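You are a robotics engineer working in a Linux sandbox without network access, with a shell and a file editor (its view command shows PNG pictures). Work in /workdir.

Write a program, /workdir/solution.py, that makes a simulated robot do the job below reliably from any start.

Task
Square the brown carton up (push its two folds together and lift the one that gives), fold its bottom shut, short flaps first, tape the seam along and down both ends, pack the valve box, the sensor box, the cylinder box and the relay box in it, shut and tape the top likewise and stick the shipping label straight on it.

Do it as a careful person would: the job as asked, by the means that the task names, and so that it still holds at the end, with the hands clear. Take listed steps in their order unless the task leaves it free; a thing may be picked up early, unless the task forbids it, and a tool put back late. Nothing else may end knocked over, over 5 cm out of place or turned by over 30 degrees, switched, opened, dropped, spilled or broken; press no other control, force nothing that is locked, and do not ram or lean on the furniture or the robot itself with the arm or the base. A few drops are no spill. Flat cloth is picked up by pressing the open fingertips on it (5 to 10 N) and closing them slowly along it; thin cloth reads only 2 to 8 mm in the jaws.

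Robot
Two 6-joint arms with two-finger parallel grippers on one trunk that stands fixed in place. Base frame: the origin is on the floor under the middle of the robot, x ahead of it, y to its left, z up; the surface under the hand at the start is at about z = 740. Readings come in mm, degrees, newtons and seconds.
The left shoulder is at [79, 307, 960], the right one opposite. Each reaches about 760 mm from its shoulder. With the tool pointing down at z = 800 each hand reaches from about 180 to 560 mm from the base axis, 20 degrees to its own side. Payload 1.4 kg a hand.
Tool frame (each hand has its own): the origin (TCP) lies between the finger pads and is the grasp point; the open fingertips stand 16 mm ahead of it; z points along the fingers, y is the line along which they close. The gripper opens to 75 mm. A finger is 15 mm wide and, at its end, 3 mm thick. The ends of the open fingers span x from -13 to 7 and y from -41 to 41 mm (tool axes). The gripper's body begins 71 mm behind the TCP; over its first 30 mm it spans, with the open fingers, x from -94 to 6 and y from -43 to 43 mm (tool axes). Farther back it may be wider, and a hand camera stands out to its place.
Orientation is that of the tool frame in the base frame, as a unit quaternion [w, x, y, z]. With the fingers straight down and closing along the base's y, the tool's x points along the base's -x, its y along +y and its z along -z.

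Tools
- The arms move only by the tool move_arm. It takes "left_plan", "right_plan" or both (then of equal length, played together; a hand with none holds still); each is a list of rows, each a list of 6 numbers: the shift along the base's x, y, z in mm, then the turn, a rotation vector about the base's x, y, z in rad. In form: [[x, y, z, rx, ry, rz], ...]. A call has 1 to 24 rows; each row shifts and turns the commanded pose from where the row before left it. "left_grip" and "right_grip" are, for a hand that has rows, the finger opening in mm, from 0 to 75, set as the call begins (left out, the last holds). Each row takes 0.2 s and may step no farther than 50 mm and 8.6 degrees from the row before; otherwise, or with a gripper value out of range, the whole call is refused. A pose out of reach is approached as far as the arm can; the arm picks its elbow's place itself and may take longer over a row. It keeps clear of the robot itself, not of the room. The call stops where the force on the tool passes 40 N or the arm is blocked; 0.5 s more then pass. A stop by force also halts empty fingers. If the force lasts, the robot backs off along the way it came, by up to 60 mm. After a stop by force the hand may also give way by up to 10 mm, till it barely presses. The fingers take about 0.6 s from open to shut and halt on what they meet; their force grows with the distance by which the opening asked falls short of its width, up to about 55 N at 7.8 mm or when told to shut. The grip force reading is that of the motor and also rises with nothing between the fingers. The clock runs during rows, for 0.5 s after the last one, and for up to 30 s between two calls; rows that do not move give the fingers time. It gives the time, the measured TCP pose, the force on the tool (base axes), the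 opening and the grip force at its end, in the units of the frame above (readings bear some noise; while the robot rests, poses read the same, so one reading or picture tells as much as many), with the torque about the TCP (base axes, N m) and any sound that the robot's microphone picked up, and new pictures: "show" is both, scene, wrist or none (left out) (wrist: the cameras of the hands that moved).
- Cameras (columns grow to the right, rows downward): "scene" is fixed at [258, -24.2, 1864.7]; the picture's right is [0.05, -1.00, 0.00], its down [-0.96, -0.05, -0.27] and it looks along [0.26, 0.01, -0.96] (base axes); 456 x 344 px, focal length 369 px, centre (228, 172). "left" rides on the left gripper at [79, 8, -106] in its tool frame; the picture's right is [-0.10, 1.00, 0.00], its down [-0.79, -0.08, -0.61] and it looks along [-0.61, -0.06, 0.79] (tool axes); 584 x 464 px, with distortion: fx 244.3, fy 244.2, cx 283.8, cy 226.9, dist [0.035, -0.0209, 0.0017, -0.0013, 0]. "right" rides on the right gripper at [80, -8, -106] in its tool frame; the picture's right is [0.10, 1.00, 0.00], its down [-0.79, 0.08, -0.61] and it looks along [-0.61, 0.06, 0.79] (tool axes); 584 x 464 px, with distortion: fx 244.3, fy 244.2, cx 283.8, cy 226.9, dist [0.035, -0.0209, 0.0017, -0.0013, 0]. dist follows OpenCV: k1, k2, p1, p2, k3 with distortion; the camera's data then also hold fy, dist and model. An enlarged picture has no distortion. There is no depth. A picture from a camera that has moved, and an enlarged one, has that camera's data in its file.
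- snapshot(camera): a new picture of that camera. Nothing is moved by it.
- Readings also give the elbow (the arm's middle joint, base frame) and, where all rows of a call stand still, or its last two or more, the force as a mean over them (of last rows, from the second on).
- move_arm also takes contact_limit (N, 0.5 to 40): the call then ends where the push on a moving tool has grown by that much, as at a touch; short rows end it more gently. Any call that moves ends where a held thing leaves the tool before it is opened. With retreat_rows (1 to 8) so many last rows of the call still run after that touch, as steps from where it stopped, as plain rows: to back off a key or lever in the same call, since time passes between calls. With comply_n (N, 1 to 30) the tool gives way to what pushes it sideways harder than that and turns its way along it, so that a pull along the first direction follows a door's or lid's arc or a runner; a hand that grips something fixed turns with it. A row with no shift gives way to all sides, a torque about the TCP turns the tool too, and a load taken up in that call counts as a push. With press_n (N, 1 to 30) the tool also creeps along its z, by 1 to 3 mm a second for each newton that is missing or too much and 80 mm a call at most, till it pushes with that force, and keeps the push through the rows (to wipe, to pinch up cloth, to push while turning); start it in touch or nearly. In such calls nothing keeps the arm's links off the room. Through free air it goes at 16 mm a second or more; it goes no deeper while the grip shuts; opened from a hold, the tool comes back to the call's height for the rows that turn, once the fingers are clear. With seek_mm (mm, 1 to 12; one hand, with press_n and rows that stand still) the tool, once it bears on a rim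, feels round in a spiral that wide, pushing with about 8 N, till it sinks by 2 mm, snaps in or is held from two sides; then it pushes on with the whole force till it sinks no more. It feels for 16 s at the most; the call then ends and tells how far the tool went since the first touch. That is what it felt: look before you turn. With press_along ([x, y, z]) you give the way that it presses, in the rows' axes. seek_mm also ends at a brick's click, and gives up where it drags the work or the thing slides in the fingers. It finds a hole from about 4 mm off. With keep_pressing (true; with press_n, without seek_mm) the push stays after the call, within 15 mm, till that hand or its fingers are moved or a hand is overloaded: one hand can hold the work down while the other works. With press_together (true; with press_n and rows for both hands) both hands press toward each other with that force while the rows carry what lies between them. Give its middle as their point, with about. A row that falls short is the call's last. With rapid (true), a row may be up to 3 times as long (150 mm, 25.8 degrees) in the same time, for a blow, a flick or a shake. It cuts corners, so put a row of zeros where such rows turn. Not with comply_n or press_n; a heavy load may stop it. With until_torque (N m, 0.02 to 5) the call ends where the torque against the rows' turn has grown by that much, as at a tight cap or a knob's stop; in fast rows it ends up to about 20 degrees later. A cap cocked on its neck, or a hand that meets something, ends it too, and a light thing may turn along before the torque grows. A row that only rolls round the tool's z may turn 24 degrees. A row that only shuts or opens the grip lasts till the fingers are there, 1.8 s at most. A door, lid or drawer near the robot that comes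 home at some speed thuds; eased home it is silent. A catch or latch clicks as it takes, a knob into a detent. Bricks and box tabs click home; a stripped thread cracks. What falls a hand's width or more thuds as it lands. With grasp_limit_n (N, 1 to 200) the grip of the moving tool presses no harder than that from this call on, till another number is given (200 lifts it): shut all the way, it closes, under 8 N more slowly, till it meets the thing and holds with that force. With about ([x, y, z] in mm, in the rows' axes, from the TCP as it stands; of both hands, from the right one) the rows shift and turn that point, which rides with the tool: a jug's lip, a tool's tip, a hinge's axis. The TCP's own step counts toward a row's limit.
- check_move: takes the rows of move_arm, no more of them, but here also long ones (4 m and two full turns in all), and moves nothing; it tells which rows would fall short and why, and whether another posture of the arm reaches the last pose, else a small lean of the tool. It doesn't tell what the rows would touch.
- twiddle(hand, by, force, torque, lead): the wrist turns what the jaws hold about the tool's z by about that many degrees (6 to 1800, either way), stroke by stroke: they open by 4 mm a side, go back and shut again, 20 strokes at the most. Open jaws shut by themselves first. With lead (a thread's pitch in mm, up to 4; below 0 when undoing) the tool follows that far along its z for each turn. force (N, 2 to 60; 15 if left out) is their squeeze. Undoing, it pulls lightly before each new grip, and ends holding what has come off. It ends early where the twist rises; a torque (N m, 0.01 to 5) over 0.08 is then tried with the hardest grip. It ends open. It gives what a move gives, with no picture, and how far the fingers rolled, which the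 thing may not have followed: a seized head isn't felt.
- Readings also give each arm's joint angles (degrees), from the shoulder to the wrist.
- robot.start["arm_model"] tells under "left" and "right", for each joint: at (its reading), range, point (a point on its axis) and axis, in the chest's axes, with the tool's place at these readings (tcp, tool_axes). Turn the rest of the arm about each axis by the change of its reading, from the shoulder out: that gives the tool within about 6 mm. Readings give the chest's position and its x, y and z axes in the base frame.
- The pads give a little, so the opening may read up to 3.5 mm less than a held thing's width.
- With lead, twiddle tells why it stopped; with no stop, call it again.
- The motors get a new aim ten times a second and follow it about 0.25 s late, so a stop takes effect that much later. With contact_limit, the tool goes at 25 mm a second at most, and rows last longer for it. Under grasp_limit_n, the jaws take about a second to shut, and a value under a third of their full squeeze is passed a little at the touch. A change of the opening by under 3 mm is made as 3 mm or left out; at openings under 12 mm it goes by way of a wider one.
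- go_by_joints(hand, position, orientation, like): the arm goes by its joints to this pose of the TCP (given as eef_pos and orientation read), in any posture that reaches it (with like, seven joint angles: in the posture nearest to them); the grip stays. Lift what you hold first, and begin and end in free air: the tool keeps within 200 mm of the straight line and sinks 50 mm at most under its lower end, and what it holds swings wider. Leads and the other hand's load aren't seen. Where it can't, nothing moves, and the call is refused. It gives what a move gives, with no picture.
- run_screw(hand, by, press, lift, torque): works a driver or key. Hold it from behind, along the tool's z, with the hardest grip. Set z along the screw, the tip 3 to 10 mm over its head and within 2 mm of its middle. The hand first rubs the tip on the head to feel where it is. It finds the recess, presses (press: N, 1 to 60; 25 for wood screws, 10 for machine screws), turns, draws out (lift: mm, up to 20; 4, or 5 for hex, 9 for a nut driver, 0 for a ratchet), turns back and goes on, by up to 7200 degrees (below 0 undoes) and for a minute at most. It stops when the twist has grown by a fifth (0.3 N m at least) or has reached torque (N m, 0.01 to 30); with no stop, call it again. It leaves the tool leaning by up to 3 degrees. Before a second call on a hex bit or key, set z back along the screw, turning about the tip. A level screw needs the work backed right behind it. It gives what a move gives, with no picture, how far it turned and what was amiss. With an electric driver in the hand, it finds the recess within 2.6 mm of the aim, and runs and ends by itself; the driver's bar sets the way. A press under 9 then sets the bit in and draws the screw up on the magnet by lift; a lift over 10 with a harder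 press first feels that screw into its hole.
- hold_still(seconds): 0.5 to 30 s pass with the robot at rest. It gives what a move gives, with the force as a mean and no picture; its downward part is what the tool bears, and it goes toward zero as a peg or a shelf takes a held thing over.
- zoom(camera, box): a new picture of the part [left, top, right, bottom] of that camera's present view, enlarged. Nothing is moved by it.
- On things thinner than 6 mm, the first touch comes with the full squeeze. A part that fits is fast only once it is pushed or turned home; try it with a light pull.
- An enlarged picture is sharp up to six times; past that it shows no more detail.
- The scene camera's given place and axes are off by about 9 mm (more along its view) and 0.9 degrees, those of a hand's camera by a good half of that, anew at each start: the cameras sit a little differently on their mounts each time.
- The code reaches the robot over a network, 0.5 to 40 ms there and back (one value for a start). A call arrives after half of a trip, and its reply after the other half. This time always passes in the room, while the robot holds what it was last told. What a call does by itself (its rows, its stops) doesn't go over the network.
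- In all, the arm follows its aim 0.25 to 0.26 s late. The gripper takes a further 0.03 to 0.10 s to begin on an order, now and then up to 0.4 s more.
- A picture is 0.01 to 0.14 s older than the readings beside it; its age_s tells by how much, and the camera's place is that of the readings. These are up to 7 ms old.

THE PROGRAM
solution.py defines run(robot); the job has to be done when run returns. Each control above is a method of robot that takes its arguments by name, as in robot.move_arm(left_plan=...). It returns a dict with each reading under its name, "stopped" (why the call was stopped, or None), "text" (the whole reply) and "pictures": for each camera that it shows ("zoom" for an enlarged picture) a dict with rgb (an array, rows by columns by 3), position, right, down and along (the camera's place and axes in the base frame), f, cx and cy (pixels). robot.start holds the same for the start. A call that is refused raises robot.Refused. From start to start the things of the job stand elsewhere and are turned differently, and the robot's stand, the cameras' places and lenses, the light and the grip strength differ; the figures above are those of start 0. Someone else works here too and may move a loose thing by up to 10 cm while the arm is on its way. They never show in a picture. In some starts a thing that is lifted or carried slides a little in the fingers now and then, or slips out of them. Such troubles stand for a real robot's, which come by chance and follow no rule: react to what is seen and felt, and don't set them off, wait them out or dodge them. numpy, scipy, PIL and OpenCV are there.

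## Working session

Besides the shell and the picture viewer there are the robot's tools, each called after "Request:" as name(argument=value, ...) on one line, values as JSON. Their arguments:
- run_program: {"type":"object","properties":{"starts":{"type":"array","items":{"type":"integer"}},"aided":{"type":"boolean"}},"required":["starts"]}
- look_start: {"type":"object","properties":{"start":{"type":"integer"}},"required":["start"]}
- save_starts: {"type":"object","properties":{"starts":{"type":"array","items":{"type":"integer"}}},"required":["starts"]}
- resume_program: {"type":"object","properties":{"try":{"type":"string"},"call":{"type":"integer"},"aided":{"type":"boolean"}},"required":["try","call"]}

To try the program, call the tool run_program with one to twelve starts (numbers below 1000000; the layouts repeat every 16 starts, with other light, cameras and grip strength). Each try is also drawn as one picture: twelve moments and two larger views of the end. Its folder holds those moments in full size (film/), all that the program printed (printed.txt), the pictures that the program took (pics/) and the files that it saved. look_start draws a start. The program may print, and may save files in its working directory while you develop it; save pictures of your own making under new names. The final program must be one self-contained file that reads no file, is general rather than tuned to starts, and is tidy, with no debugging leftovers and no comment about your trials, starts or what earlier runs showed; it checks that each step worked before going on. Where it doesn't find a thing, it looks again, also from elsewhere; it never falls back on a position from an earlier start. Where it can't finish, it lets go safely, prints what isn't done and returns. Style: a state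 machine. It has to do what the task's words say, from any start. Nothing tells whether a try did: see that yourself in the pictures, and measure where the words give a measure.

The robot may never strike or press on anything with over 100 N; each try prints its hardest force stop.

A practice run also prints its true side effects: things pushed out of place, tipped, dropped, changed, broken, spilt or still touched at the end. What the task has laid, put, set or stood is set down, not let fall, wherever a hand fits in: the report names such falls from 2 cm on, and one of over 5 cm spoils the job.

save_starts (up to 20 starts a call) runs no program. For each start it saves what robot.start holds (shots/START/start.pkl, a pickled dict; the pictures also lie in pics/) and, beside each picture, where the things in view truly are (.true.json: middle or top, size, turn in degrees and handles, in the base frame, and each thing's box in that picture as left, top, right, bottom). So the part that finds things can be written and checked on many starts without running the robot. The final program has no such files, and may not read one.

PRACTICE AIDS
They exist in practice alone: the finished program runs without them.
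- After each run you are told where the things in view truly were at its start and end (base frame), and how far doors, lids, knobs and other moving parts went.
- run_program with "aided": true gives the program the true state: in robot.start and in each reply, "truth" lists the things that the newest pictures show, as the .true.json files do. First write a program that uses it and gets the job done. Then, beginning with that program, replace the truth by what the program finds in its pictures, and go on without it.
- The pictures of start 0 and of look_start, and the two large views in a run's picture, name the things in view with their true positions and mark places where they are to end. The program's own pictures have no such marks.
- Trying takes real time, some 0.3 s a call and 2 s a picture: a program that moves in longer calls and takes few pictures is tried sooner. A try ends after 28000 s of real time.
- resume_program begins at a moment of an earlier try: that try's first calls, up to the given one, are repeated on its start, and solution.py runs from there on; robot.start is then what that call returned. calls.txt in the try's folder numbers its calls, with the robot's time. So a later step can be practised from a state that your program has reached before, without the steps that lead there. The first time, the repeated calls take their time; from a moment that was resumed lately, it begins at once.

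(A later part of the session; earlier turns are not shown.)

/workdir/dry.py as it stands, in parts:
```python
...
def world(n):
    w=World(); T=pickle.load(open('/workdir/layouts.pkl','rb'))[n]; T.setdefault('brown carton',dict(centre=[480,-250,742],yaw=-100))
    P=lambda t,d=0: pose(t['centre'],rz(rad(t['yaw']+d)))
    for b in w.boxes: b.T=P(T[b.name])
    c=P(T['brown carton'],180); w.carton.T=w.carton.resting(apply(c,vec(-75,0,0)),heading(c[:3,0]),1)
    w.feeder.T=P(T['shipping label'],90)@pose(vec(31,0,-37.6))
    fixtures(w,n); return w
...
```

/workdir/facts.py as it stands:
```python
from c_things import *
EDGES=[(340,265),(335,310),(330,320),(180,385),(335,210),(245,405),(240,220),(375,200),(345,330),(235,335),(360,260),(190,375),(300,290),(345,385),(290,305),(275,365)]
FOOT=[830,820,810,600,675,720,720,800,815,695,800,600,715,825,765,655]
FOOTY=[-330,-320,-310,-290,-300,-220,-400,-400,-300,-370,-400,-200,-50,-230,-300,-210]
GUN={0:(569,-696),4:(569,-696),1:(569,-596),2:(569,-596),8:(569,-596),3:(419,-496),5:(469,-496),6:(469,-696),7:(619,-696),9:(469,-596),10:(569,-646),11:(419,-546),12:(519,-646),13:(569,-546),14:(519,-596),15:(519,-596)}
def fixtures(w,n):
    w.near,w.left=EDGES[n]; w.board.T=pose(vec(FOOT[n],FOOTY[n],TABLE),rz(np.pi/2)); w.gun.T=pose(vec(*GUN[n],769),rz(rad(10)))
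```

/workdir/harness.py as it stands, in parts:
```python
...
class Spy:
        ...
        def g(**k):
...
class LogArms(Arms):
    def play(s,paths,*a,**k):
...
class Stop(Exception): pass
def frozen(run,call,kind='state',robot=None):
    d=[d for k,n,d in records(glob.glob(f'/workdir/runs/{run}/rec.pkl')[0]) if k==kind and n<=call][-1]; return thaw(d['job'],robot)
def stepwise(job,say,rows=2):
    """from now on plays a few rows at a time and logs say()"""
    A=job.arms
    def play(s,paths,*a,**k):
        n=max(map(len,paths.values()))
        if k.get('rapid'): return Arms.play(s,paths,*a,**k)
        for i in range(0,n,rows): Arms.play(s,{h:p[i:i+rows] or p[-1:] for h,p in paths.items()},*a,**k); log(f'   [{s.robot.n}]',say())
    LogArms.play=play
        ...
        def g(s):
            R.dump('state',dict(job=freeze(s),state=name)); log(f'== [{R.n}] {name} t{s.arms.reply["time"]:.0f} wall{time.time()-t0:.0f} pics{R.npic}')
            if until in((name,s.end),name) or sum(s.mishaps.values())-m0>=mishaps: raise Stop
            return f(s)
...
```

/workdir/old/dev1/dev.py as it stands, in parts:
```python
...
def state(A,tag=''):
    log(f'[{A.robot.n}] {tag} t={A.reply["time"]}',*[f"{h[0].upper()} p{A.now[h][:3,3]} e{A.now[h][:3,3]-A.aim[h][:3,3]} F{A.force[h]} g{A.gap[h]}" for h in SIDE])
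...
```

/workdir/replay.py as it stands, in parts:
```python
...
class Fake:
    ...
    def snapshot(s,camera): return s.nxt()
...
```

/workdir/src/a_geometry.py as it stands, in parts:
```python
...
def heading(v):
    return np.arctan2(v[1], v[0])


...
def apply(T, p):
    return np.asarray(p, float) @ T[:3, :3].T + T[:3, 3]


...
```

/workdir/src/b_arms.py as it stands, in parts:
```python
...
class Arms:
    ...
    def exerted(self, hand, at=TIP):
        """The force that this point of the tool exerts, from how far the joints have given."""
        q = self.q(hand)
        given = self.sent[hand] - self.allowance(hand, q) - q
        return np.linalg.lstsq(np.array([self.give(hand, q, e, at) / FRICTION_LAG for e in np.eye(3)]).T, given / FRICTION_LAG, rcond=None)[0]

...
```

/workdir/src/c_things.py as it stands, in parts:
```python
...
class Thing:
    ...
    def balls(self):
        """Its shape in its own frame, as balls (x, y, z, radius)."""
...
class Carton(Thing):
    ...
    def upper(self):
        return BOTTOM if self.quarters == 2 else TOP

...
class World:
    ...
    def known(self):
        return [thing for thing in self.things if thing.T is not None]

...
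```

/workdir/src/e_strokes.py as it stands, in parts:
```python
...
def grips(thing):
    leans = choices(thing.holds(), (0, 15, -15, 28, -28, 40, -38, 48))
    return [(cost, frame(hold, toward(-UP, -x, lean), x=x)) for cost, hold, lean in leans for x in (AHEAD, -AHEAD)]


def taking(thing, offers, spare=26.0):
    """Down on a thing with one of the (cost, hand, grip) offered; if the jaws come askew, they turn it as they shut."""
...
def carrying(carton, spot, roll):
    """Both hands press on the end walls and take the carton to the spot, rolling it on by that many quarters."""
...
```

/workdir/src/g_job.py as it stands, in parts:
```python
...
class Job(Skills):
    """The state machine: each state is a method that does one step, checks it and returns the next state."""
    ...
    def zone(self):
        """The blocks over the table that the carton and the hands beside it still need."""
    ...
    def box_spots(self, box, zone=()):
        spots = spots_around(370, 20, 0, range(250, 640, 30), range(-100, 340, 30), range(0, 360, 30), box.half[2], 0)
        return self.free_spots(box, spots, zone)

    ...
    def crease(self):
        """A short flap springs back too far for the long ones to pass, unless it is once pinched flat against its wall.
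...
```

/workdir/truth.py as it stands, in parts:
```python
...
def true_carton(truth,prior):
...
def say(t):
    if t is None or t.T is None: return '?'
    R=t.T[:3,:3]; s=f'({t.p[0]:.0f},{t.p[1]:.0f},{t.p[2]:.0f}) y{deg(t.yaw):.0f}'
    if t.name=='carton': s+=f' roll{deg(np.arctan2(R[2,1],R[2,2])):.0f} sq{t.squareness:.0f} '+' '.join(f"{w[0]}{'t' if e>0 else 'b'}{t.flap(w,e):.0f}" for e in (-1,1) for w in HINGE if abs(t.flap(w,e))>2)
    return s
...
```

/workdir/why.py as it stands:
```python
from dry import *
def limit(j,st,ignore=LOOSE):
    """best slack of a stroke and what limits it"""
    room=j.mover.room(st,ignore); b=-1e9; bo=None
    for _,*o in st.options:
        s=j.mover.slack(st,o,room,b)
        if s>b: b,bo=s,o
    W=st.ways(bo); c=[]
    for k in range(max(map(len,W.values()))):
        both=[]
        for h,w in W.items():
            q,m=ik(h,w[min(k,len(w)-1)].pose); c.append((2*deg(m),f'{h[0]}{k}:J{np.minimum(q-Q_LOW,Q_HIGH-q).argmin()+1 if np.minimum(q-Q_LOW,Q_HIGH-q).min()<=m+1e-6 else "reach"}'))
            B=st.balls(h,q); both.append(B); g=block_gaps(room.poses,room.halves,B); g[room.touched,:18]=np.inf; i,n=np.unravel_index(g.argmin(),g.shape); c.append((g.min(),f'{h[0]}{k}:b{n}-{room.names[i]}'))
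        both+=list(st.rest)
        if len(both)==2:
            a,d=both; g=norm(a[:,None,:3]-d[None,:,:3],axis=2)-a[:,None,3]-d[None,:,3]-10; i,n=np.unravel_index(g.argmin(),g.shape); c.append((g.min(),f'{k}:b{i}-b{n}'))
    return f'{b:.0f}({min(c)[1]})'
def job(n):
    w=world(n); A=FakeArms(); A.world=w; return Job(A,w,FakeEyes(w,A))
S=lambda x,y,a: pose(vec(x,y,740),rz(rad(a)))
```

Request:
run_program(starts=[3,4,5,7], aided=true)

```text
start 3: the program ran to its end; ended at 271 s after 164 calls; force stops 0; side effects: none; picture: runs/066_start3/film.png
truly, at the start (base frame, mm): brown carton middle [312.0, -94.0, 742.0], turned -59.0 degrees; valve box middle [440.0, 136.0, 758.0], turned -11.0 degrees; brown carton inside top [274.0, -116.0, 818.0], turned -59.0 degrees; sensor box middle [572.0, 311.0, 754.0], turned 60.0 degrees; cylinder box middle [297.0, 167.0, 756.0], turned 171.0 degrees; relay box middle [479.0, 249.0, 757.0], turned 60.0 degrees; shipping label middle [566.0, 118.0, 815.0], turned -93.0 degrees; brown carton left wall middle [294.0, -63.0, 748.0], turned to 2.0 degrees (shut 90.0, open 0.0); brown carton left top flap middle [367.0, -20.0, 748.0], turned to 0.0 degrees (shut 90.0, open 0.0); brown carton left bottom flap middle [221.0, -106.0, 748.0], turned to 0.0 degrees (shut 90.0, open 0.0); brown carton front top flap middle [389.0, -48.0, 742.0], turned to 0.0 degrees (shut 90.0, open 0.0); brown carton front bottom flap middle [236.0, -139.0, 742.0], turned to 0.0 degrees (shut 90.0, open 0.0); brown carton back wall middle [388.0, -223.0, 751.0], turned to 178.0 degrees (shut 90.0, open 0.0); brown carton back top flap middle [465.0, -177.0, 751.0], turned to 0.0 degrees (shut 90.0, open 0.0); brown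 carton back bottom flap middle [312.0, -268.0, 751.0], turned to 0.0 degrees (shut 90.0, open 0.0); label feeder middle [597.0, 117.0, 777.0], turned -93.0 degrees
truly, at the end (base frame, mm): brown carton middle [389.0, -204.0, 866.0], turned -45.0 degrees; valve box middle [440.0, 136.0, 758.0], turned -11.0 degrees; brown carton inside top [443.0, -150.0, 911.0], turned -45.0 degrees; sensor box middle [572.0, 311.0, 754.0], turned 60.0 degrees; cylinder box middle [297.0, 167.0, 756.0], turned 171.0 degrees; relay box middle [479.0, 249.0, 757.0], turned 60.0 degrees; shipping label middle [566.0, 118.0, 815.0], turned -93.0 degrees; red tape gun middle [416.0, -493.0, 769.0], turned 23.0 degrees
truly, parts that move: brown carton left wall turns from 90 (shut) to 0 (open) degrees: 2 at the start, 2 to 135 on the way, 89.9 at the end; brown carton left top flap turns from 90 (shut) to 0 (open) degrees: 0 at the start, 0 to 2.7 on the way, 1.1 at the end; brown carton left bottom flap turns from 90 (shut) to 0 (open) degrees: 0 at the start, 0 to 172 on the way, 98.7 at the end; brown carton front top flap turns from 90 (shut) to 0 (open) degrees: 0 at the start, -0.4 to 1.4 on the way, 1.4 at the end; brown carton front bottom flap turns from 90 (shut) to 0 (open) degrees: 0 at the start, -0.9 to 90.9 on the way, 90.9 at the end; brown carton back wall turns from 90 (shut) to 0 (open) degrees: 178 at the start, 45 to 178 on the way, 90.1 at the end; brown carton back top flap turns from 90 (shut) to 0 (open) degrees: 0 at the start, -0.2 to 1.9 on the way, 0.3 at the end; brown carton back bottom flap turns from 90 (shut) to 0 (open) degrees: 0 at the start, -10.7 to 90.9 on the way, 90.8 at the end
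turn_over: no clear way to carry the carton
turn_over: no clear way to carry the carton
turn_over: no clear way to carry the carton
turn_over: no clear way to carry the carton

start 4: the program ran to its end; ended at 48 s after 51 calls; force stops 0; side effects: none; picture: runs/066_start4/film.png
truly, at the start (base frame, mm): brown carton middle [497.0, -312.0, 742.0], turned -100.0 degrees; valve box middle [637.0, 125.0, 758.0], turned -9.0 degrees; brown carton inside top [453.0, -304.0, 818.0], turned -100.0 degrees; sensor box middle [434.0, -104.0, 754.0], turned 175.0 degrees; cylinder box middle [419.0, 43.0, 756.0], turned 44.0 degrees; relay box middle [402.0, 166.0, 757.0], turned -60.0 degrees; shipping label middle [535.0, -37.0, 815.0], turned -102.0 degrees; brown carton left bottom flap middle [419.0, -263.0, 748.0], turned to 0.0 degrees (shut 90.0, open 0.0); brown carton front bottom flap middle [409.0, -297.0, 742.0], turned to 0.0 degrees (shut 90.0, open 0.0); brown carton left wall middle [503.0, -278.0, 748.0], turned to 2.0 degrees (shut 90.0, open 0.0); brown carton back bottom flap middle [383.0, -444.0, 751.0], turned to 0.0 degrees (shut 90.0, open 0.0); brown carton back wall middle [470.0, -460.0, 751.0], turned to 178.0 degrees (shut 90.0, open 0.0); brown carton left top flap middle [586.0, -293.0, 748.0], turned to 0.0 degrees (shut 90.0, open 0.0); brown carton front top flap middle [584.0, -328.0, 742.0], turned to 0.0 degrees (shut 90.0, open 0.0); label feeder middle [565.0, -43.0, 777.0], turned -102.0 degrees; red scrap tray middle [570.0, 650.0, 752.0], turned -90.0 degrees
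truly, at the end (base frame, mm): brown carton middle [497.0, -312.0, 742.0], turned -100.0 degrees; valve box middle [637.0, 125.0, 758.0], turned -9.0 degrees; brown carton inside top [453.0, -304.0, 818.0], turned -100.0 degrees; sensor box middle [489.0, 141.0, 754.0], turned 120.0 degrees; cylinder box middle [419.0, 43.0, 756.0], turned 44.0 degrees; relay box middle [402.0, 166.0, 757.0], turned -60.0 degrees; shipping label middle [535.0, -37.0, 815.0], turned -102.0 degrees; brown carton right bottom flap middle [380.0, -479.0, 744.0], turned to -0.0 degrees (shut 90.0, open 0.0); brown carton back bottom flap middle [383.0, -444.0, 751.0], turned to 0.0 degrees (shut 90.0, open 0.0); brown carton back wall middle [470.0, -460.0, 751.0], turned to 178.0 degrees (shut 90.0, open 0.0)
truly, parts that move: brown carton left bottom flap turns from 90 (shut) to 0 (open) degrees: 0 at the start, 0 to 0 on the way, 0 at the end; brown carton front bottom flap turns from 90 (shut) to 0 (open) degrees: 0 at the start, 0 to 0 on the way, 0 at the end; brown carton left wall turns from 90 (shut) to 0 (open) degrees: 2 at the start, 2 to 2 on the way, 2 at the end; brown carton back bottom flap turns from 90 (shut) to 0 (open) degrees: 0 at the start, 0 to 0 on the way, 0 at the end; brown carton back wall turns from 90 (shut) to 0 (open) degrees: 178 at the start, 178 to 178 on the way, 178 at the end; brown carton left top flap turns from 90 (shut) to 0 (open) degrees: 0 at the start, 0 to 0 on the way, 0 at the end; brown carton front top flap turns from 90 (shut) to 0 (open) degrees: 0 at the start, 0 to 0 on the way, 0 at the end; brown carton back top flap turns from 90 (shut) to 0 (open) degrees: 0 at the start, 0 to 0 on the way, 0 at the end
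slide: no clear way to take the cylinder box
slide: no clear way to take the cylinder box
slide: no clear way to take the cylinder box
slide: no clear way to take the cylinder box

start 5: the program ran to its end; ended at 220 s after 132 calls; force stops 0; side effects: none; picture: runs/066_start5/film.png
truly, at the start (base frame, mm): brown carton middle [420.0, -105.0, 742.0], turned -90.0 degrees; valve box middle [462.0, 112.0, 758.0], turned 30.0 degrees; brown carton inside top [375.0, -105.0, 818.0], turned -90.0 degrees; sensor box middle [295.0, 196.0, 754.0], turned 174.0 degrees; cylinder box middle [303.0, 260.0, 756.0], turned 0.0 degrees; relay box middle [389.0, 335.0, 757.0], turned -121.0 degrees; shipping label middle [565.0, 110.0, 815.0], turned -90.0 degrees; brown carton left bottom flap middle [335.0, -70.0, 748.0], turned to 0.0 degrees (shut 90.0, open 0.0); brown carton front bottom flap middle [331.0, -105.0, 742.0], turned to 0.0 degrees (shut 90.0, open 0.0); brown carton left wall middle [420.0, -70.0, 748.0], turned to 2.0 degrees (shut 90.0, open 0.0); brown carton back bottom flap middle [331.0, -255.0, 751.0], turned to 0.0 degrees (shut 90.0, open 0.0); brown carton left top flap middle [505.0, -70.0, 748.0], turned to 0.0 degrees (shut 90.0, open 0.0); brown carton front top flap middle [509.0, -105.0, 742.0], turned to 0.0 degrees (shut 90.0, open 0.0); brown carton back wall middle [420.0, -255.0, 751.0], turned to 178.0 degrees (shut 90.0, open 0.0); label feeder middle [596.0, 110.0, 777.0], turned -90.0 degrees; brown carton back top flap middle [509.0, -255.0, 751.0], turned to 0.0 degrees (shut 90.0, open 0.0)
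truly, at the end (base frame, mm): brown carton middle [423.0, -203.0, 866.0], turned -44.0 degrees; valve box middle [395.0, 173.0, 758.0], turned 88.0 degrees; brown carton inside top [477.0, -148.0, 911.0], turned -44.0 degrees; sensor box middle [295.0, 196.0, 754.0], turned 174.0 degrees; cylinder box middle [303.0, 260.0, 756.0], turned 0.0 degrees; relay box middle [389.0, 335.0, 757.0], turned -121.0 degrees; shipping label middle [565.0, 110.0, 815.0], turned -90.0 degrees; red tape gun middle [469.0, -496.0, 769.0], turned 10.0 degrees
truly, parts that move: brown carton left bottom flap turns from 90 (shut) to 0 (open) degrees: 0 at the start, 0 to 172 on the way, 99.1 at the end; brown carton front bottom flap turns from 90 (shut) to 0 (open) degrees: 0 at the start, -1.5 to 1.2 on the way, -1.4 at the end; brown carton left wall turns from 90 (shut) to 0 (open) degrees: 2 at the start, 2 to 135 on the way, 87.5 at the end; brown carton back bottom flap turns from 90 (shut) to 0 (open) degrees: 0 at the start, -10.8 to 1.1 on the way, 1 at the end; brown carton left top flap turns from 90 (shut) to 0 (open) degrees: 0 at the start, 0 to 2.2 on the way, 1.1 at the end; brown carton front top flap turns from 90 (shut) to 0 (open) degrees: 0 at the start, -1.2 to 0.9 on the way, -0.1 at the end; brown carton back wall turns from 90 (shut) to 0 (open) degrees: 178 at the start, 45 to 178 on the way, 92.5 at the end; brown carton back top flap turns from 90 (shut) to 0 (open) degrees: 0 at the start, 0 to 2.9 on the way, 1.6 at the end
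crease: the arm was stopped (out of reach)
crease: the arm was stopped (out of reach)
crease: the right flap was not pinched flat
crease: the right flap was not pinched flat

start 7: the program ran to its end; ended at 537 s after 215 calls; force stops 0; side effects: none; picture: runs/066_start7/film.png
truly, at the start (base frame, mm): brown carton middle [547.0, -290.0, 742.0], turned -105.0 degrees; valve box middle [527.0, 158.0, 758.0], turned -95.0 degrees; brown carton inside top [504.0, -278.0, 818.0], turned -105.0 degrees; sensor box middle [637.0, -102.0, 754.0], turned 167.0 degrees; cylinder box middle [498.0, 29.0, 756.0], turned 55.0 degrees; relay box middle [664.0, 148.0, 757.0], turned 91.0 degrees; shipping label middle [740.0, -58.0, 815.0], turned -75.0 degrees; brown carton front bottom flap middle [461.0, -266.0, 742.0], turned to 0.0 degrees (shut 90.0, open 0.0); brown carton back bottom flap middle [421.0, -411.0, 751.0], turned to 0.0 degrees (shut 90.0, open 0.0); brown carton left bottom flap middle [474.0, -234.0, 748.0], turned to 0.0 degrees (shut 90.0, open 0.0); brown carton back wall middle [507.0, -434.0, 751.0], turned to 178.0 degrees (shut 90.0, open 0.0); brown carton left wall middle [556.0, -256.0, 748.0], turned to 2.0 degrees (shut 90.0, open 0.0); brown carton front top flap middle [632.0, -314.0, 742.0], turned to 0.0 degrees (shut 90.0, open 0.0); brown carton left top flap middle [638.0, -279.0, 748.0], turned to 0.0 degrees (shut 90.0, open 0.0); brown carton back top flap middle [592.0, -458.0, 751.0], turned to 0.0 degrees (shut 90.0, open 0.0)
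truly, at the end (base frame, mm): brown carton middle [193.0, -382.0, 155.0], turned -169.0 degrees; valve box middle [527.0, 158.0, 758.0], turned -95.0 degrees; sensor box middle [637.0, -102.0, 754.0], turned 167.0 degrees; cylinder box middle [426.0, 174.0, 756.0], turned 60.0 degrees; relay box middle [664.0, 148.0, 757.0], turned 91.0 degrees; shipping label middle [740.0, -58.0, 815.0], turned -75.0 degrees
truly, parts that move: brown carton front bottom flap turns from 90 (shut) to 0 (open) degrees: 0 at the start, -1.4 to 88.6 on the way, 47.9 at the end; brown carton back bottom flap turns from 90 (shut) to 0 (open) degrees: 0 at the start, -9.8 to 25.7 on the way, 21.8 at the end; brown carton left bottom flap turns from 90 (shut) to 0 (open) degrees: 0 at the start, 0 to 172 on the way, 99.9 at the end; brown carton back wall turns from 90 (shut) to 0 (open) degrees: 178 at the start, 47.4 to 178 on the way, 92.6 at the end; brown carton left wall turns from 90 (shut) to 0 (open) degrees: 2 at the start, 2 to 132.6 on the way, 87.4 at the end; brown carton front top flap turns from 90 (shut) to 0 (open) degrees: 0 at the start, 0 to 2.1 on the way, 1.5 at the end; brown carton left top flap turns from 90 (shut) to 0 (open) degrees: 0 at the start, 0 to 3 on the way, 1.2 at the end; brown carton back top flap turns from 90 (shut) to 0 (open) degrees: 0 at the start, -1.8 to 1 on the way, -0.1 at the end
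fold_long_flaps: the long flaps did not fold
fold_long_flaps: cannot find the carton
fold_long_flaps: cannot find the carton
fold_long_flaps: cannot find the carton
fold_long_flaps: cannot find the carton
fold_long_flaps: cannot find the carton
fold_long_flaps: cannot find the carton
not done: bottom shut, bottom taped, boxes packed, top shut, top taped, tape gun put back, label stuck on
```

```bash
cd /workdir; cat > ctx <<'E'
#!/bin/bash
# ctx run [before after nth]: the log round a mishap
n=$(./lg $1 | grep -n '^!!\|Traceback' | sed -n "${4:-1}p" | cut -d: -f1); ./lg $1 | sed -n "$((n-${2:-10}>0?n-${2:-10}:1)),$((n+${3:-2}))p" | cut -c1-${W:-190}
E
chmod +x ctx; ./ctx 066_start7 22 2; echo; ./ctx 066_start5 12 2; ./lg 066_start3 | grep -B7 -A3 "fold_long_flaps t.*wall" | cut -c1-150
```

```text
 [70] approach t133 R lag[2 2 2] F[0 0 1] g65.5 
 [71] crease t135 R lag[-3 4 -7] F[0 1 -3] g65.7 | (485,-121,866) y113 roll180 sq89 lb127 rb65
 [72] grip t136 R lag[-1 2 -6] F[0 1 -3] g6.7 | (489,-126,866) y112 roll-180 sq89 lb172 rb65
 [74] grip t141 R lag[-3 4 -7] F[0 1 -3] g59.9 | (486,-123,866) y111 roll180 sq88 lb132 rb65
 [75] crease t142 R lag[1 0 1] F[0 0 0] g59.9 | (484,-122,866) y111 roll-180 sq88 lb100 rb65
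== [75] crease t142 wall107 pics22
 [76] approach t144 R lag[1 0 3] F[0 0 1] g59.9 
 [77] approach t145 R lag[1 1 6] F[-1 0 3] g65.9 
 [80] look r cpu0.3 carton (486,-125,867) y110 roll-180 sq88 lb94 rb58 fb-3 err [1.7 -3.3 0.2] [0.1 0.1 -0.5] 306/318;
 [81] crease t149 R lag[1 -7 -6] F[1 -1 -2] g66.1 | (485,-122,866) y111 roll-180 sq88 lb100 rb128
 [82] grip t150 R lag[0 -6 -5] F[1 -1 -2] g6.7 | (479,-117,866) y114 roll180 sq87 lb100 rb172
 [83] crease t152 R lag[2 -7 -4] F[1 -1 -2] g6.7 | (463,-140,866) y130 roll-180 sq89 lb100 rb172
 [84] grip t153 R lag[3 -6 -2] F[1 -1 -1] g59.8 | (467,-149,866) y133 roll-180 sq89 lb100 rb132
 [85] crease t155 R lag[1 -2 -1] F[0 0 0] g59.6 | (468,-151,866) y133 roll-180 sq89 lb100 rb97
== [85] fold_long_flaps t155 wall115 pics24
 [86] approach t159 L lag[0 0 -3] F[1 -1 0] g0.0 
 [87] approach t161 R lag[1 1 -1] F[0 1 0] g0.0 | (468,-151,866) y133 roll180 sq89 lb100 rb97
 [91] look lr cpu0.4 carton (470,-151,867) y132 roll180 sq89 lb94 rb94 err [2.2 -0.3 0.2] [-0.1 -0.1 -0.8] 375/382;
 [92] approach t163 L lag[0 -2 8] F[0 0 1] g0.0 R lag[3 0 3] F[0 0 1] g0.0 | (468,-151,866) y133 roll-180 sq89 lb100 rb97
 [93] fold_long_flaps t167 L lag[-3 -27 40] F[-3 0 -3] g0.0 R lag[10 6 17] F[0 0 -7] g0.0 | (431,-184,866) y145 roll-180 sq87 lb100 rb97 fb89 bb26 ft2
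 [94] fold_long_flaps t170 L lag[2 1 1] F[-1 1 1] g0.0 R lag[1 0 3] F[-1 -1 1] g0.0 | (424,-192,866) y148 roll180 sq87 lb100 rb97 fb46 bb22
 [95] fold_long_flaps t170 L lag[1 -1 2] F[-1 1 0] g0.0 R lag[-3 -4 -7] F[0 -1 -1] g0.0 | (409,-206,876) y149 roll172 sq87 lb100 rb97 fb49 bb22
!! fold_long_flaps: the long flaps did not fold
 [96] back_off t171 L lag[0 0 -1] F[0 0 0] g0.0 R lag[1 -1 -1] F[0 0 0] g0.0 | (409,-205,876) y149 roll172 sq87 lb100 rb97 fb48 bb22
 search carton 0.31 None

== [49] fold_short_flaps t108 wall94 pics14
 [50] approach t113 L lag[0 -3 3] F[1 -2 -2] g0.0 R lag[-2 1 0] F[0 0 0] g0.0 | (428,-119,866) y118 roll180 sq87 
 [54] look lr cpu0.4 carton (430,-124,867) y118 roll-180 sq87 err [1.8 -5.4 0.4] [0 0.1 -0.2] 484/494;
 [55] fold_short_flaps t119 L lag[19 -22 32] F[0 1 -2] g0.0 R lag[2 -2 4] F[0 -1 1] g0.0 | (405,-86,866) y112 roll-180 sq87 lb125
 [57] fold_short_flaps t128 L lag[-8 10 -15] F[0 1 -1] g0.0 R lag[8 17 24] F[0 -1 1] g0.0 | (400,-62,866) y109 roll180 sq88 lb96
 [58] fold_short_flaps t131 L lag[-5 8 -13] F[-1 1 -1] g0.0 R lag[2 0 1] F[0 0 0] g0.0 | (401,-61,866) y110 roll-180 sq88 lb102
 refuted carton 111/321
 search carton 0.57 (408,-70,867) y113 roll180 sq89 lb58 rb58
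 [59] look cpu1.1 carton (403,-67,867) y110 roll-180 sq88 lb58 rb58 err [1.4 -6.3 0.7] [0 0 -0.2] 253/292;
== [59] crease t131 wall111 pics18
 [60] !move_arm: right hand out of reach, approached as far as the arm can: row 14 (row 14: the arm would meet the other arm; short by 49.0 mm and 9.0 degrees)
 [60] approach t137 R lag[0 0 0] F[0 0 0] g0.0 | (401,-60,866) y110 roll180 sq88 lb112
!! crease: the arm was stopped (out of reach)
 [61] !move_arm: left hand out of reach, approached as far as the arm can: row 1 (row 1: the arm would meet the other arm; short by 7.0 mm and 1.0 degrees)
 [61] back_off t138 L lag[0 0 0] F[0 0 0] g0.0 R lag[0 0 0] F[0 0 0] g0.0 | (401,-60,867) y110 roll180 sq88 lb115
 [61] approach t131 R lag[0 0 1] F[0 0 0] g65.8 
 [64] look r cpu0.3 carton (435,-124,867) y113 roll-180 sq88 lb97 rb59 err [-3.4 -1.6 0.5] [0.2 0 -0.2] 429/461;
 [65] crease t135 R lag[2 -4 -7] F[1 -1 -4] g65.8 | (439,-123,866) y114 roll-180 sq88 lb99 rb128
 [66] grip t136 R lag[0 -2 -8] F[1 0 -4] g6.2 | (434,-120,867) y117 roll180 sq88 lb98 rb172
 [67] crease t138 R lag[6 -7 -7] F[1 -1 -3] g6.2 | (439,-137,866) y127 roll180 sq91 lb98 rb172
 [68] grip t139 R lag[5 -6 -4] F[1 -1 -2] g59.8 | (441,-143,866) y129 roll-180 sq91 lb98 rb133
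 [69] crease t140 R lag[0 -1 -1] F[0 0 0] g59.8 | (442,-149,866) y130 roll-180 sq91 lb98 rb96
== [69] fold_long_flaps t140 wall111 pics20
 [70] approach t144 L lag[1 -2 9] F[1 -1 0] g0.0 R lag[1 0 1] F[0 0 1] g0.0 | (442,-149,866) y129 roll180 sq91 lb98 rb96
 [74] look lr cpu0.4 carton (439,-150,867) y130 roll-180 sq91 lb99 rb93 err [-3 -1.1 0.5] [0 0.1 0.3] 517/536;
 [75] fold_long_flaps t151 L lag[-1 -2 6] F[0 0 -8] g0.0 R lag[8 3 3] F[1 1 -9] g0.0 | (439,-150,866) y132 roll-180 sq91 lb98 rb96 fb91 bb91
```

```bash
cd /workdir; cat >> harness.py <<'E'
def trace(job,state,rows=2):
    """stepwise log of the fingertips in the true carton's frame for the slow moves"""
    A=job.arms; w=job.world
    def tell():
        R=A.robot; R.snapshot(camera='scene'); c=true_carton(R.truth,w.carton)
        if not c: return '?'
        L=inv(c.lid()); B=inv(w.carton.lid()); r=B[:3,:3]
        return ' '.join(f'{h[0].upper()} at{apply(L,A.tip(h)).round()} lag{(r@A.lag(h)).round()} F{(r@A.exerted(h)).round()}' for h in SIDE)+f' C{apply(B,c.lid()[:3,3]).round()} '+say(c).split(') ')[1]
    stepwise(job,tell,rows)
E
cat > solution.py <<'E'
import sys; sys.path.insert(0,'/workdir')
from harness import *
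def run(robot):
    ap=Job.approach
    def a2(s,*a,**k):
        out=ap(s,*a,**k); trace(s,None); return out
    Job.approach=a2
    def stop(s,*a): raise Stop
    Job.find=Job.recover=stop
    play(robot,resume=('066_start7',85))
E
cat > t1.py <<'E'
from replay import *
from why import limit
j=frozen('066_start3',135); print(j.state.__name__,say(j.carton)); print(limit(j,carrying(j.carton,j.standing_spot,1),()),limit(j,carrying(j.carton,j.standing_spot,1),('tape',)))
j=frozen('063_start3',146); print(limit(j,carrying(j.carton,j.packing_spot,0),()),limit(j,carrying(j.carton,j.packing_spot,0),('tape',)))
j=frozen('066_start4',45); b=j.world.boxes[2]; print([say(t) for t in j.world.known()])
for h in SIDE: print(h,limit(j,taking(b,[(c,h,g) for c,g in grips(b)],14),()))
sp=list(j.box_spots(b,j.zone())); print(len(sp),[(T[:2,3].round().tolist(),round(deg(heading(T[:3,0])))) for c,T in sp[:8]],j.world.left,j.world.near)
E
python t1.py; grep -n "^6[01]\b" runs/066_start5/calls.txt | cut -c1-200
```

```text
turn_over (441,-152,867) y135 roll180 sq90 lb99 rb93 fb90 bb85
-8(r0:b31-board) -8(r0:b31-board)
-15(r12:b22-tape gun blade) 24(l12:b9-table)
['(477,-390,746) y79 roll90 sq2 ', '(558,-701,769) y9', '(565,-48,777) y-13', '(638,120,758) y170', '(490,142,754) y119', '(418,41,756) y44', '(402,167,757) y120']
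left 56(l2:b18-cylinder box top)
right 53(r2:b17-feeder label)
0 [] 224.0 328.0
60:60 136.8 s move_arm
61:61 137.5 s move_arm
```

Request:
resume_program(try="066_start7", call=85, aided=true)

```text
start 7: the program ran to its end; ended at 178 s after 37 calls; force stops 0; side effects: pk carton front bottom is still touched; picture: runs/067_start7/film.png
truly, at the start (base frame, mm): brown carton middle [547.0, -290.0, 742.0], turned -105.0 degrees; valve box middle [527.0, 158.0, 758.0], turned -95.0 degrees; brown carton inside top [504.0, -278.0, 818.0], turned -105.0 degrees; sensor box middle [637.0, -102.0, 754.0], turned 167.0 degrees; cylinder box middle [498.0, 29.0, 756.0], turned 55.0 degrees; relay box middle [664.0, 148.0, 757.0], turned 91.0 degrees; shipping label middle [740.0, -58.0, 815.0], turned -75.0 degrees; brown carton front bottom flap middle [461.0, -266.0, 742.0], turned to 0.0 degrees (shut 90.0, open 0.0); brown carton back bottom flap middle [421.0, -411.0, 751.0], turned to 0.0 degrees (shut 90.0, open 0.0); brown carton left bottom flap middle [474.0, -234.0, 748.0], turned to 0.0 degrees (shut 90.0, open 0.0); brown carton back wall middle [507.0, -434.0, 751.0], turned to 178.0 degrees (shut 90.0, open 0.0); brown carton left wall middle [556.0, -256.0, 748.0], turned to 2.0 degrees (shut 90.0, open 0.0); brown carton front top flap middle [632.0, -314.0, 742.0], turned to 0.0 degrees (shut 90.0, open 0.0); brown carton left top flap middle [638.0, -279.0, 748.0], turned to 0.0 degrees (shut 90.0, open 0.0); brown carton back top flap middle [592.0, -458.0, 751.0], turned to 0.0 degrees (shut 90.0, open 0.0)
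truly, at the end (base frame, mm): brown carton middle [365.0, -263.0, 862.0], turned -37.0 degrees; valve box middle [527.0, 158.0, 758.0], turned -95.0 degrees; brown carton inside top [401.0, -212.0, 924.0], turned -37.0 degrees; sensor box middle [637.0, -102.0, 754.0], turned 167.0 degrees; cylinder box middle [426.0, 174.0, 756.0], turned 60.0 degrees; relay box middle [664.0, 148.0, 757.0], turned 91.0 degrees; shipping label middle [740.0, -58.0, 815.0], turned -75.0 degrees; brown carton front bottom flap middle [369.0, -254.0, 942.0], turned to 50.5 degrees (shut 90.0, open 0.0); brown carton back bottom flap middle [437.0, -172.0, 982.0], turned to 17.4 degrees (shut 90.0, open 0.0); brown carton left bottom flap middle [345.0, -169.0, 918.0], turned to 100.0 degrees (shut 90.0, open 0.0); brown carton right bottom flap middle [464.0, -256.0, 924.0], turned to 96.9 degrees (shut 90.0, open 0.0); brown carton back wall middle [459.0, -148.0, 900.0], turned to 92.6 degrees (shut 90.0, open 0.0); brown carton right wall middle [501.0, -273.0, 884.0], turned to 87.4 degrees (shut 90.0, open 0.0); brown carton back top flap middle [474.0, -131.0, 815.0], turned to -1.1 degrees (shut 90.0, open 0.0); brown carton front top flap middle [381.0, -246.0, 777.0], turned to 2.4 degrees (shut 90.0, open 0.0); brown carton left top flap middle [337.0, -123.0, 796.0], turned to 1.2 degrees (shut 90.0, open 0.0)
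truly, parts that move: brown carton front bottom flap turns from 90 (shut) to 0 (open) degrees: 0 at the start, -1.4 to 90.6 on the way, 50.5 at the end; brown carton back bottom flap turns from 90 (shut) to 0 (open) degrees: 0 at the start, -9.8 to 38.8 on the way, 17.4 at the end; brown carton left bottom flap turns from 90 (shut) to 0 (open) degrees: 0 at the start, 0 to 172 on the way, 100 at the end; brown carton back wall turns from 90 (shut) to 0 (open) degrees: 178 at the start, 47.4 to 178 on the way, 92.6 at the end; brown carton left wall turns from 90 (shut) to 0 (open) degrees: 2 at the start, 2 to 132.6 on the way, 87.4 at the end; brown carton front top flap turns from 90 (shut) to 0 (open) degrees: 0 at the start, 0 to 7 on the way, 2.4 at the end; brown carton left top flap turns from 90 (shut) to 0 (open) degrees: 0 at the start, 0 to 3 on the way, 1.2 at the end; brown carton back top flap turns from 90 (shut) to 0 (open) degrees: 0 at the start, -4.5 to 1.5 on the way, -1.1 at the end
fold_long_flaps: the long flaps did not fold
```

```bash
cd /workdir; ./lg 067_start7 92 | cut -c1-190
```

```text
 [92] approach t163 L lag[0 -2 6] F[0 0 0] g0.0 R lag[2 0 3] F[0 -1 2] g0.0 | (468,-151,866) y133 roll-180 sq89 lb100 rb97
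 [93] L at[-1 -98 50] lag[-1 1 6] F[0 0 0] R at[1 99 53] lag[-1 0 2] F[0 1 1] C[2 1 0] y133 roll-180 sq89 lb100 rb97
 [95] L at[0 -86 53] lag[-2 2 7] F[0 0 0] R at[2 84 59] lag[-1 0 2] F[0 1 1] C[2 2 0] y133 roll180 sq88 lb100 rb97
 [97] L at[-2 -74 52] lag[-3 -2 8] F[0 5 -2] R at[1 68 58] lag[1 2 2] F[0 -4 -1] C[2 4 0] y135 roll-180 sq88 lb100 rb97 fb12 bb7
 [99] L at[-1 -67 51] lag[-4 -1 8] F[-1 7 -3] R at[2 55 54] lag[0 2 4] F[0 -6 -2] C[2 5 0] y135 roll180 sq87 lb100 rb97 fb23 bb14
 [101] L at[-1 -62 48] lag[-4 3 8] F[0 8 -5] R at[2 42 48] lag[0 1 6] F[0 -5 -1] C[2 7 0] y135 roll180 sq87 lb100 rb97 fb36 bb19 ft2
 [103] L at[-1 -57 43] lag[-3 8 6] F[0 7 -6] R at[2 32 38] lag[-1 -2 7] F[0 -5 -4] C[2 8 0] y135 roll180 sq87 lb100 rb97 fb50 bb27 ft3
 [105] L at[-1 -50 38] lag[-3 12 1] F[-1 6 -7] R at[2 24 25] lag[-2 -5 10] F[0 -3 -4] C[2 9 0] y135 roll180 sq87 lb100 rb97 fb66 bb38 ft4 bt-2
 [107] L at[1 -60 24] lag[-5 26 3] F[-2 6 -9] R at[2 19 7] lag[-2 -12 18] F[0 -3 -4] C[2 14 -1] y135 roll180 sq87 lb100 rb97 fb87 bb39 ft7 bt-4
 [109] L at[-3 -72 12] lag[-2 43 2] F[-1 6 -8] R at[2 17 3] lag[-2 -14 9] F[0 -3 -7] C[2 14 -1] y135 roll180 sq87 lb100 rb97 fb91 bb30 ft7 bt-4
 [111] L at[-3 -76 4] lag[-2 50 2] F[-1 6 -8] R at[2 17 3] lag[-2 -16 4] F[1 -4 -9] C[2 13 -1] y135 roll180 sq87 lb100 rb97 fb91 bb32 ft7 bt-4
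 [113] L at[-3 -81 6] lag[-14 12 20] F[-2 2 -3] R at[-4 -20 16] lag[-2 -4 8] F[0 1 0] C[2 46 0] y144 roll180 sq87 lb100 rb97 fb67 bb17 ft3
 [115] L at[-15 -76 40] lag[-1 -3 2] F[0 0 1] R at[-2 -11 37] lag[-1 0 2] F[0 1 2] C[1 45 0] y143 roll-180 sq87 lb100 rb97 fb48 bb17 ft2
 [117] L at[-19 -97 55] lag[-1 0 -2] F[0 0 0] R at[2 7 50] lag[-1 0 2] F[0 2 2] C[1 45 0] y143 roll-180 sq87 lb100 rb97 fb48 bb17 ft2
 [119] L at[-20 -106 60] lag[-1 0 -1] F[0 0 0] R at[3 16 56] lag[-1 0 3] F[0 1 2] C[1 45 0] y143 roll-180 sq87 lb100 rb97 fb48 bb17 ft2
 [121] L at[-34 -187 38] lag[-1 1 -2] F[0 0 -1] R at[8 32 40] lag[1 3 -5] F[0 0 -2] C[-2 79 15] y143 roll166 sq87 lb100 rb97 fb50 bb17 ft2
!! fold_long_flaps: the long flaps did not fold
== [122] end t178 wall24 pics18
```

```bash
cd /workdir; cat dry.py; cat > t1.py <<'E'
from replay import *
j=frozen('066_start5',59); M=j.mover; A=j.arms
def play(paths,*a,**k):
    hs=list(paths); print(hs)
    B={h:[M.balls(h,ik(h,T)[0]) for T in [A.aim(h)]+paths.get(h,[])] for h in SIDE}
    for k in range(1,max(map(len,B.values()))):
        a,d=[B[h][min(k,len(B[h])-1)] for h in SIDE]; g=norm(a[:,None,:3]-d[None,:,:3],axis=2)-a[:,None,3]-d[None,:,3]; i,n=np.unravel_index(g.argmin(),g.shape); print(k,f'{g.min():.0f}:b{i}-b{n}',end=' | ')
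    raise SystemExit
A.play=play
j.crease()
E
python t1.py
```

```text
"""offline dry run of the job with perfect arms and eyes"""
import sys,time,pickle; sys.path.insert(0,'/workdir/src')
import g_job as J
from g_job import *
from facts import *
np.set_printoptions(precision=0,suppress=True,linewidth=200)
def soft(c,m):
    if not c and m.startswith(('no ','cannot','the carton stands')) and 'tape came' not in m: raise Trouble(m)
J.require=soft
class Robot:
    class Refused(Exception): pass
class FakeArms(Arms):
    def __init__(s):
        s.robot=Robot(); s.offset={h:np.zeros(6) for h in SIDE}; s.lead=dict(s.offset); s.trim=dict(s.offset); s.weight={h:(0,ZERO) for h in SIDE}
        s.goal={'left':Push(frame(vec(295,410,1000),-UP,x=-AHEAD)),'right':Push(frame(vec(322,-229,955),-UP,x=-AHEAD))}; s.sent={h:ik(h,s.aim(h))[0] for h in SIDE}; s.g={h:75 for h in SIDE}; s.t=0; s.n=0; s.heard='rip snap'
    def q(s,h): return ik(h,s.aim(h))[0]
    def opening(s,h):
        t=s.world.held(h); return max(s.g[h],t.width if t else 0)
    def play(s,paths,grip=None,rapid=False,**o):
        for h,p in paths.items():
            for g in p: s.sent[h]=s.command(h,as_push(g))
        s.g.update(grip or {}); n=max(map(len,paths.values())); s.t+=.2*n+.55*(1+n//24)+(.8 if o else 0); s.n+=1
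    def wait(s,t=.5): s.t+=t
    def grip(s,*a): return Arms.grip(s,*a) or 6
class FakeEyes:
    def __init__(s,w,A): s.w,s.A,s.n=w,A,0
    def look(s,things,hands=(),reach=0,**k):
        s.n+=1+len(hands)
        for t in s.w.things:
            if t.hand: t.T=s.A.now(t.hand)@t.grasp
        return []
    def __getattr__(s,n): return lambda *a,**k: True
def world(n):
    w=World(); T=pickle.load(open('/workdir/layouts.pkl','rb'))[n]; T.setdefault('brown carton',dict(centre=[480,-250,742],yaw=-100))
    P=lambda t,d=0: pose(t['centre'],rz(rad(t['yaw']+d)))
    for b in w.boxes: b.T=P(T[b.name])
    c=P(T['brown carton'],180); w.carton.T=w.carton.resting(apply(c,vec(-75,0,0)),heading(c[:3,0]),1)
    w.feeder.T=P(T['shipping label'],90)@pose(vec(31,0,-37.6))
    fixtures(w,n); return w
def go(n,verbose=False):
    w=world(n); A=FakeArms(); A.world=w; E=FakeEyes(w,A); j=Job(A,w,E); out=[]; t0=time.process_time()
    def xy(T): return f'({T[0,3]:.0f},{T[1,3]:.0f},{deg(heading(T[:3,0])):.0f})'
    while j.state and len(out)<70:
        name=j.state.__name__; t=time.process_time(); s=A.t; j.visits[name,j.end,len(j.packed)]+=1
        try: j.state=j.state()
        except Trouble as e:
            out.append(f'!!{name}: {e}')
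            if verbose: import traceback; traceback.print_exc()
            break
        out.append(name)
        if verbose: print(name,f'cpu {time.process_time()-t:.1f} sim {A.t-s:.1f}',[o for o in (j.chosen or []) if np.ndim(o)==0])
    c=Counter(out)
    print(n,*[k[0]+xy(getattr(j,k+'_spot')) for k in ('flat','open','standing','taping','packing') if getattr(j,k+'_spot') is not None],f"pack {c['pack']-5} gun {c['fetch_gun']-2}/{c['return_gun']-1} sim {A.t:.0f} calls {A.n} pics {E.n} cpu {time.process_time()-t0:.0f}",out[-1],flush=True)
    return j
if __name__=='__main__':
    ns=[int(a) for a in sys.argv[1:]] or range(16)
    if len(ns)==1: go(ns[0],True)
    else:
        import multiprocessing as mp
        def f(n): go(n)
        with mp.get_context('fork').Pool(2) as p: p.map(f,ns,1)
['right']
1 298:b8-b0 | 2 307:b22-b39 | 3 310:b22-b39 | 4 300:b22-b39 | 5 284:b22-b39 | 6 251:b8-b0 | 7 182:b8-b0 | 8 123:b8-b0 | 9 87:b23-b0 | 10 57:b31-b0 | 11 40:b31-b0 | 12 34:b31-b0 | 13 9:b23-b1 | 14 -13:b31-b21 | 15 -11:b16-b1 | 
```

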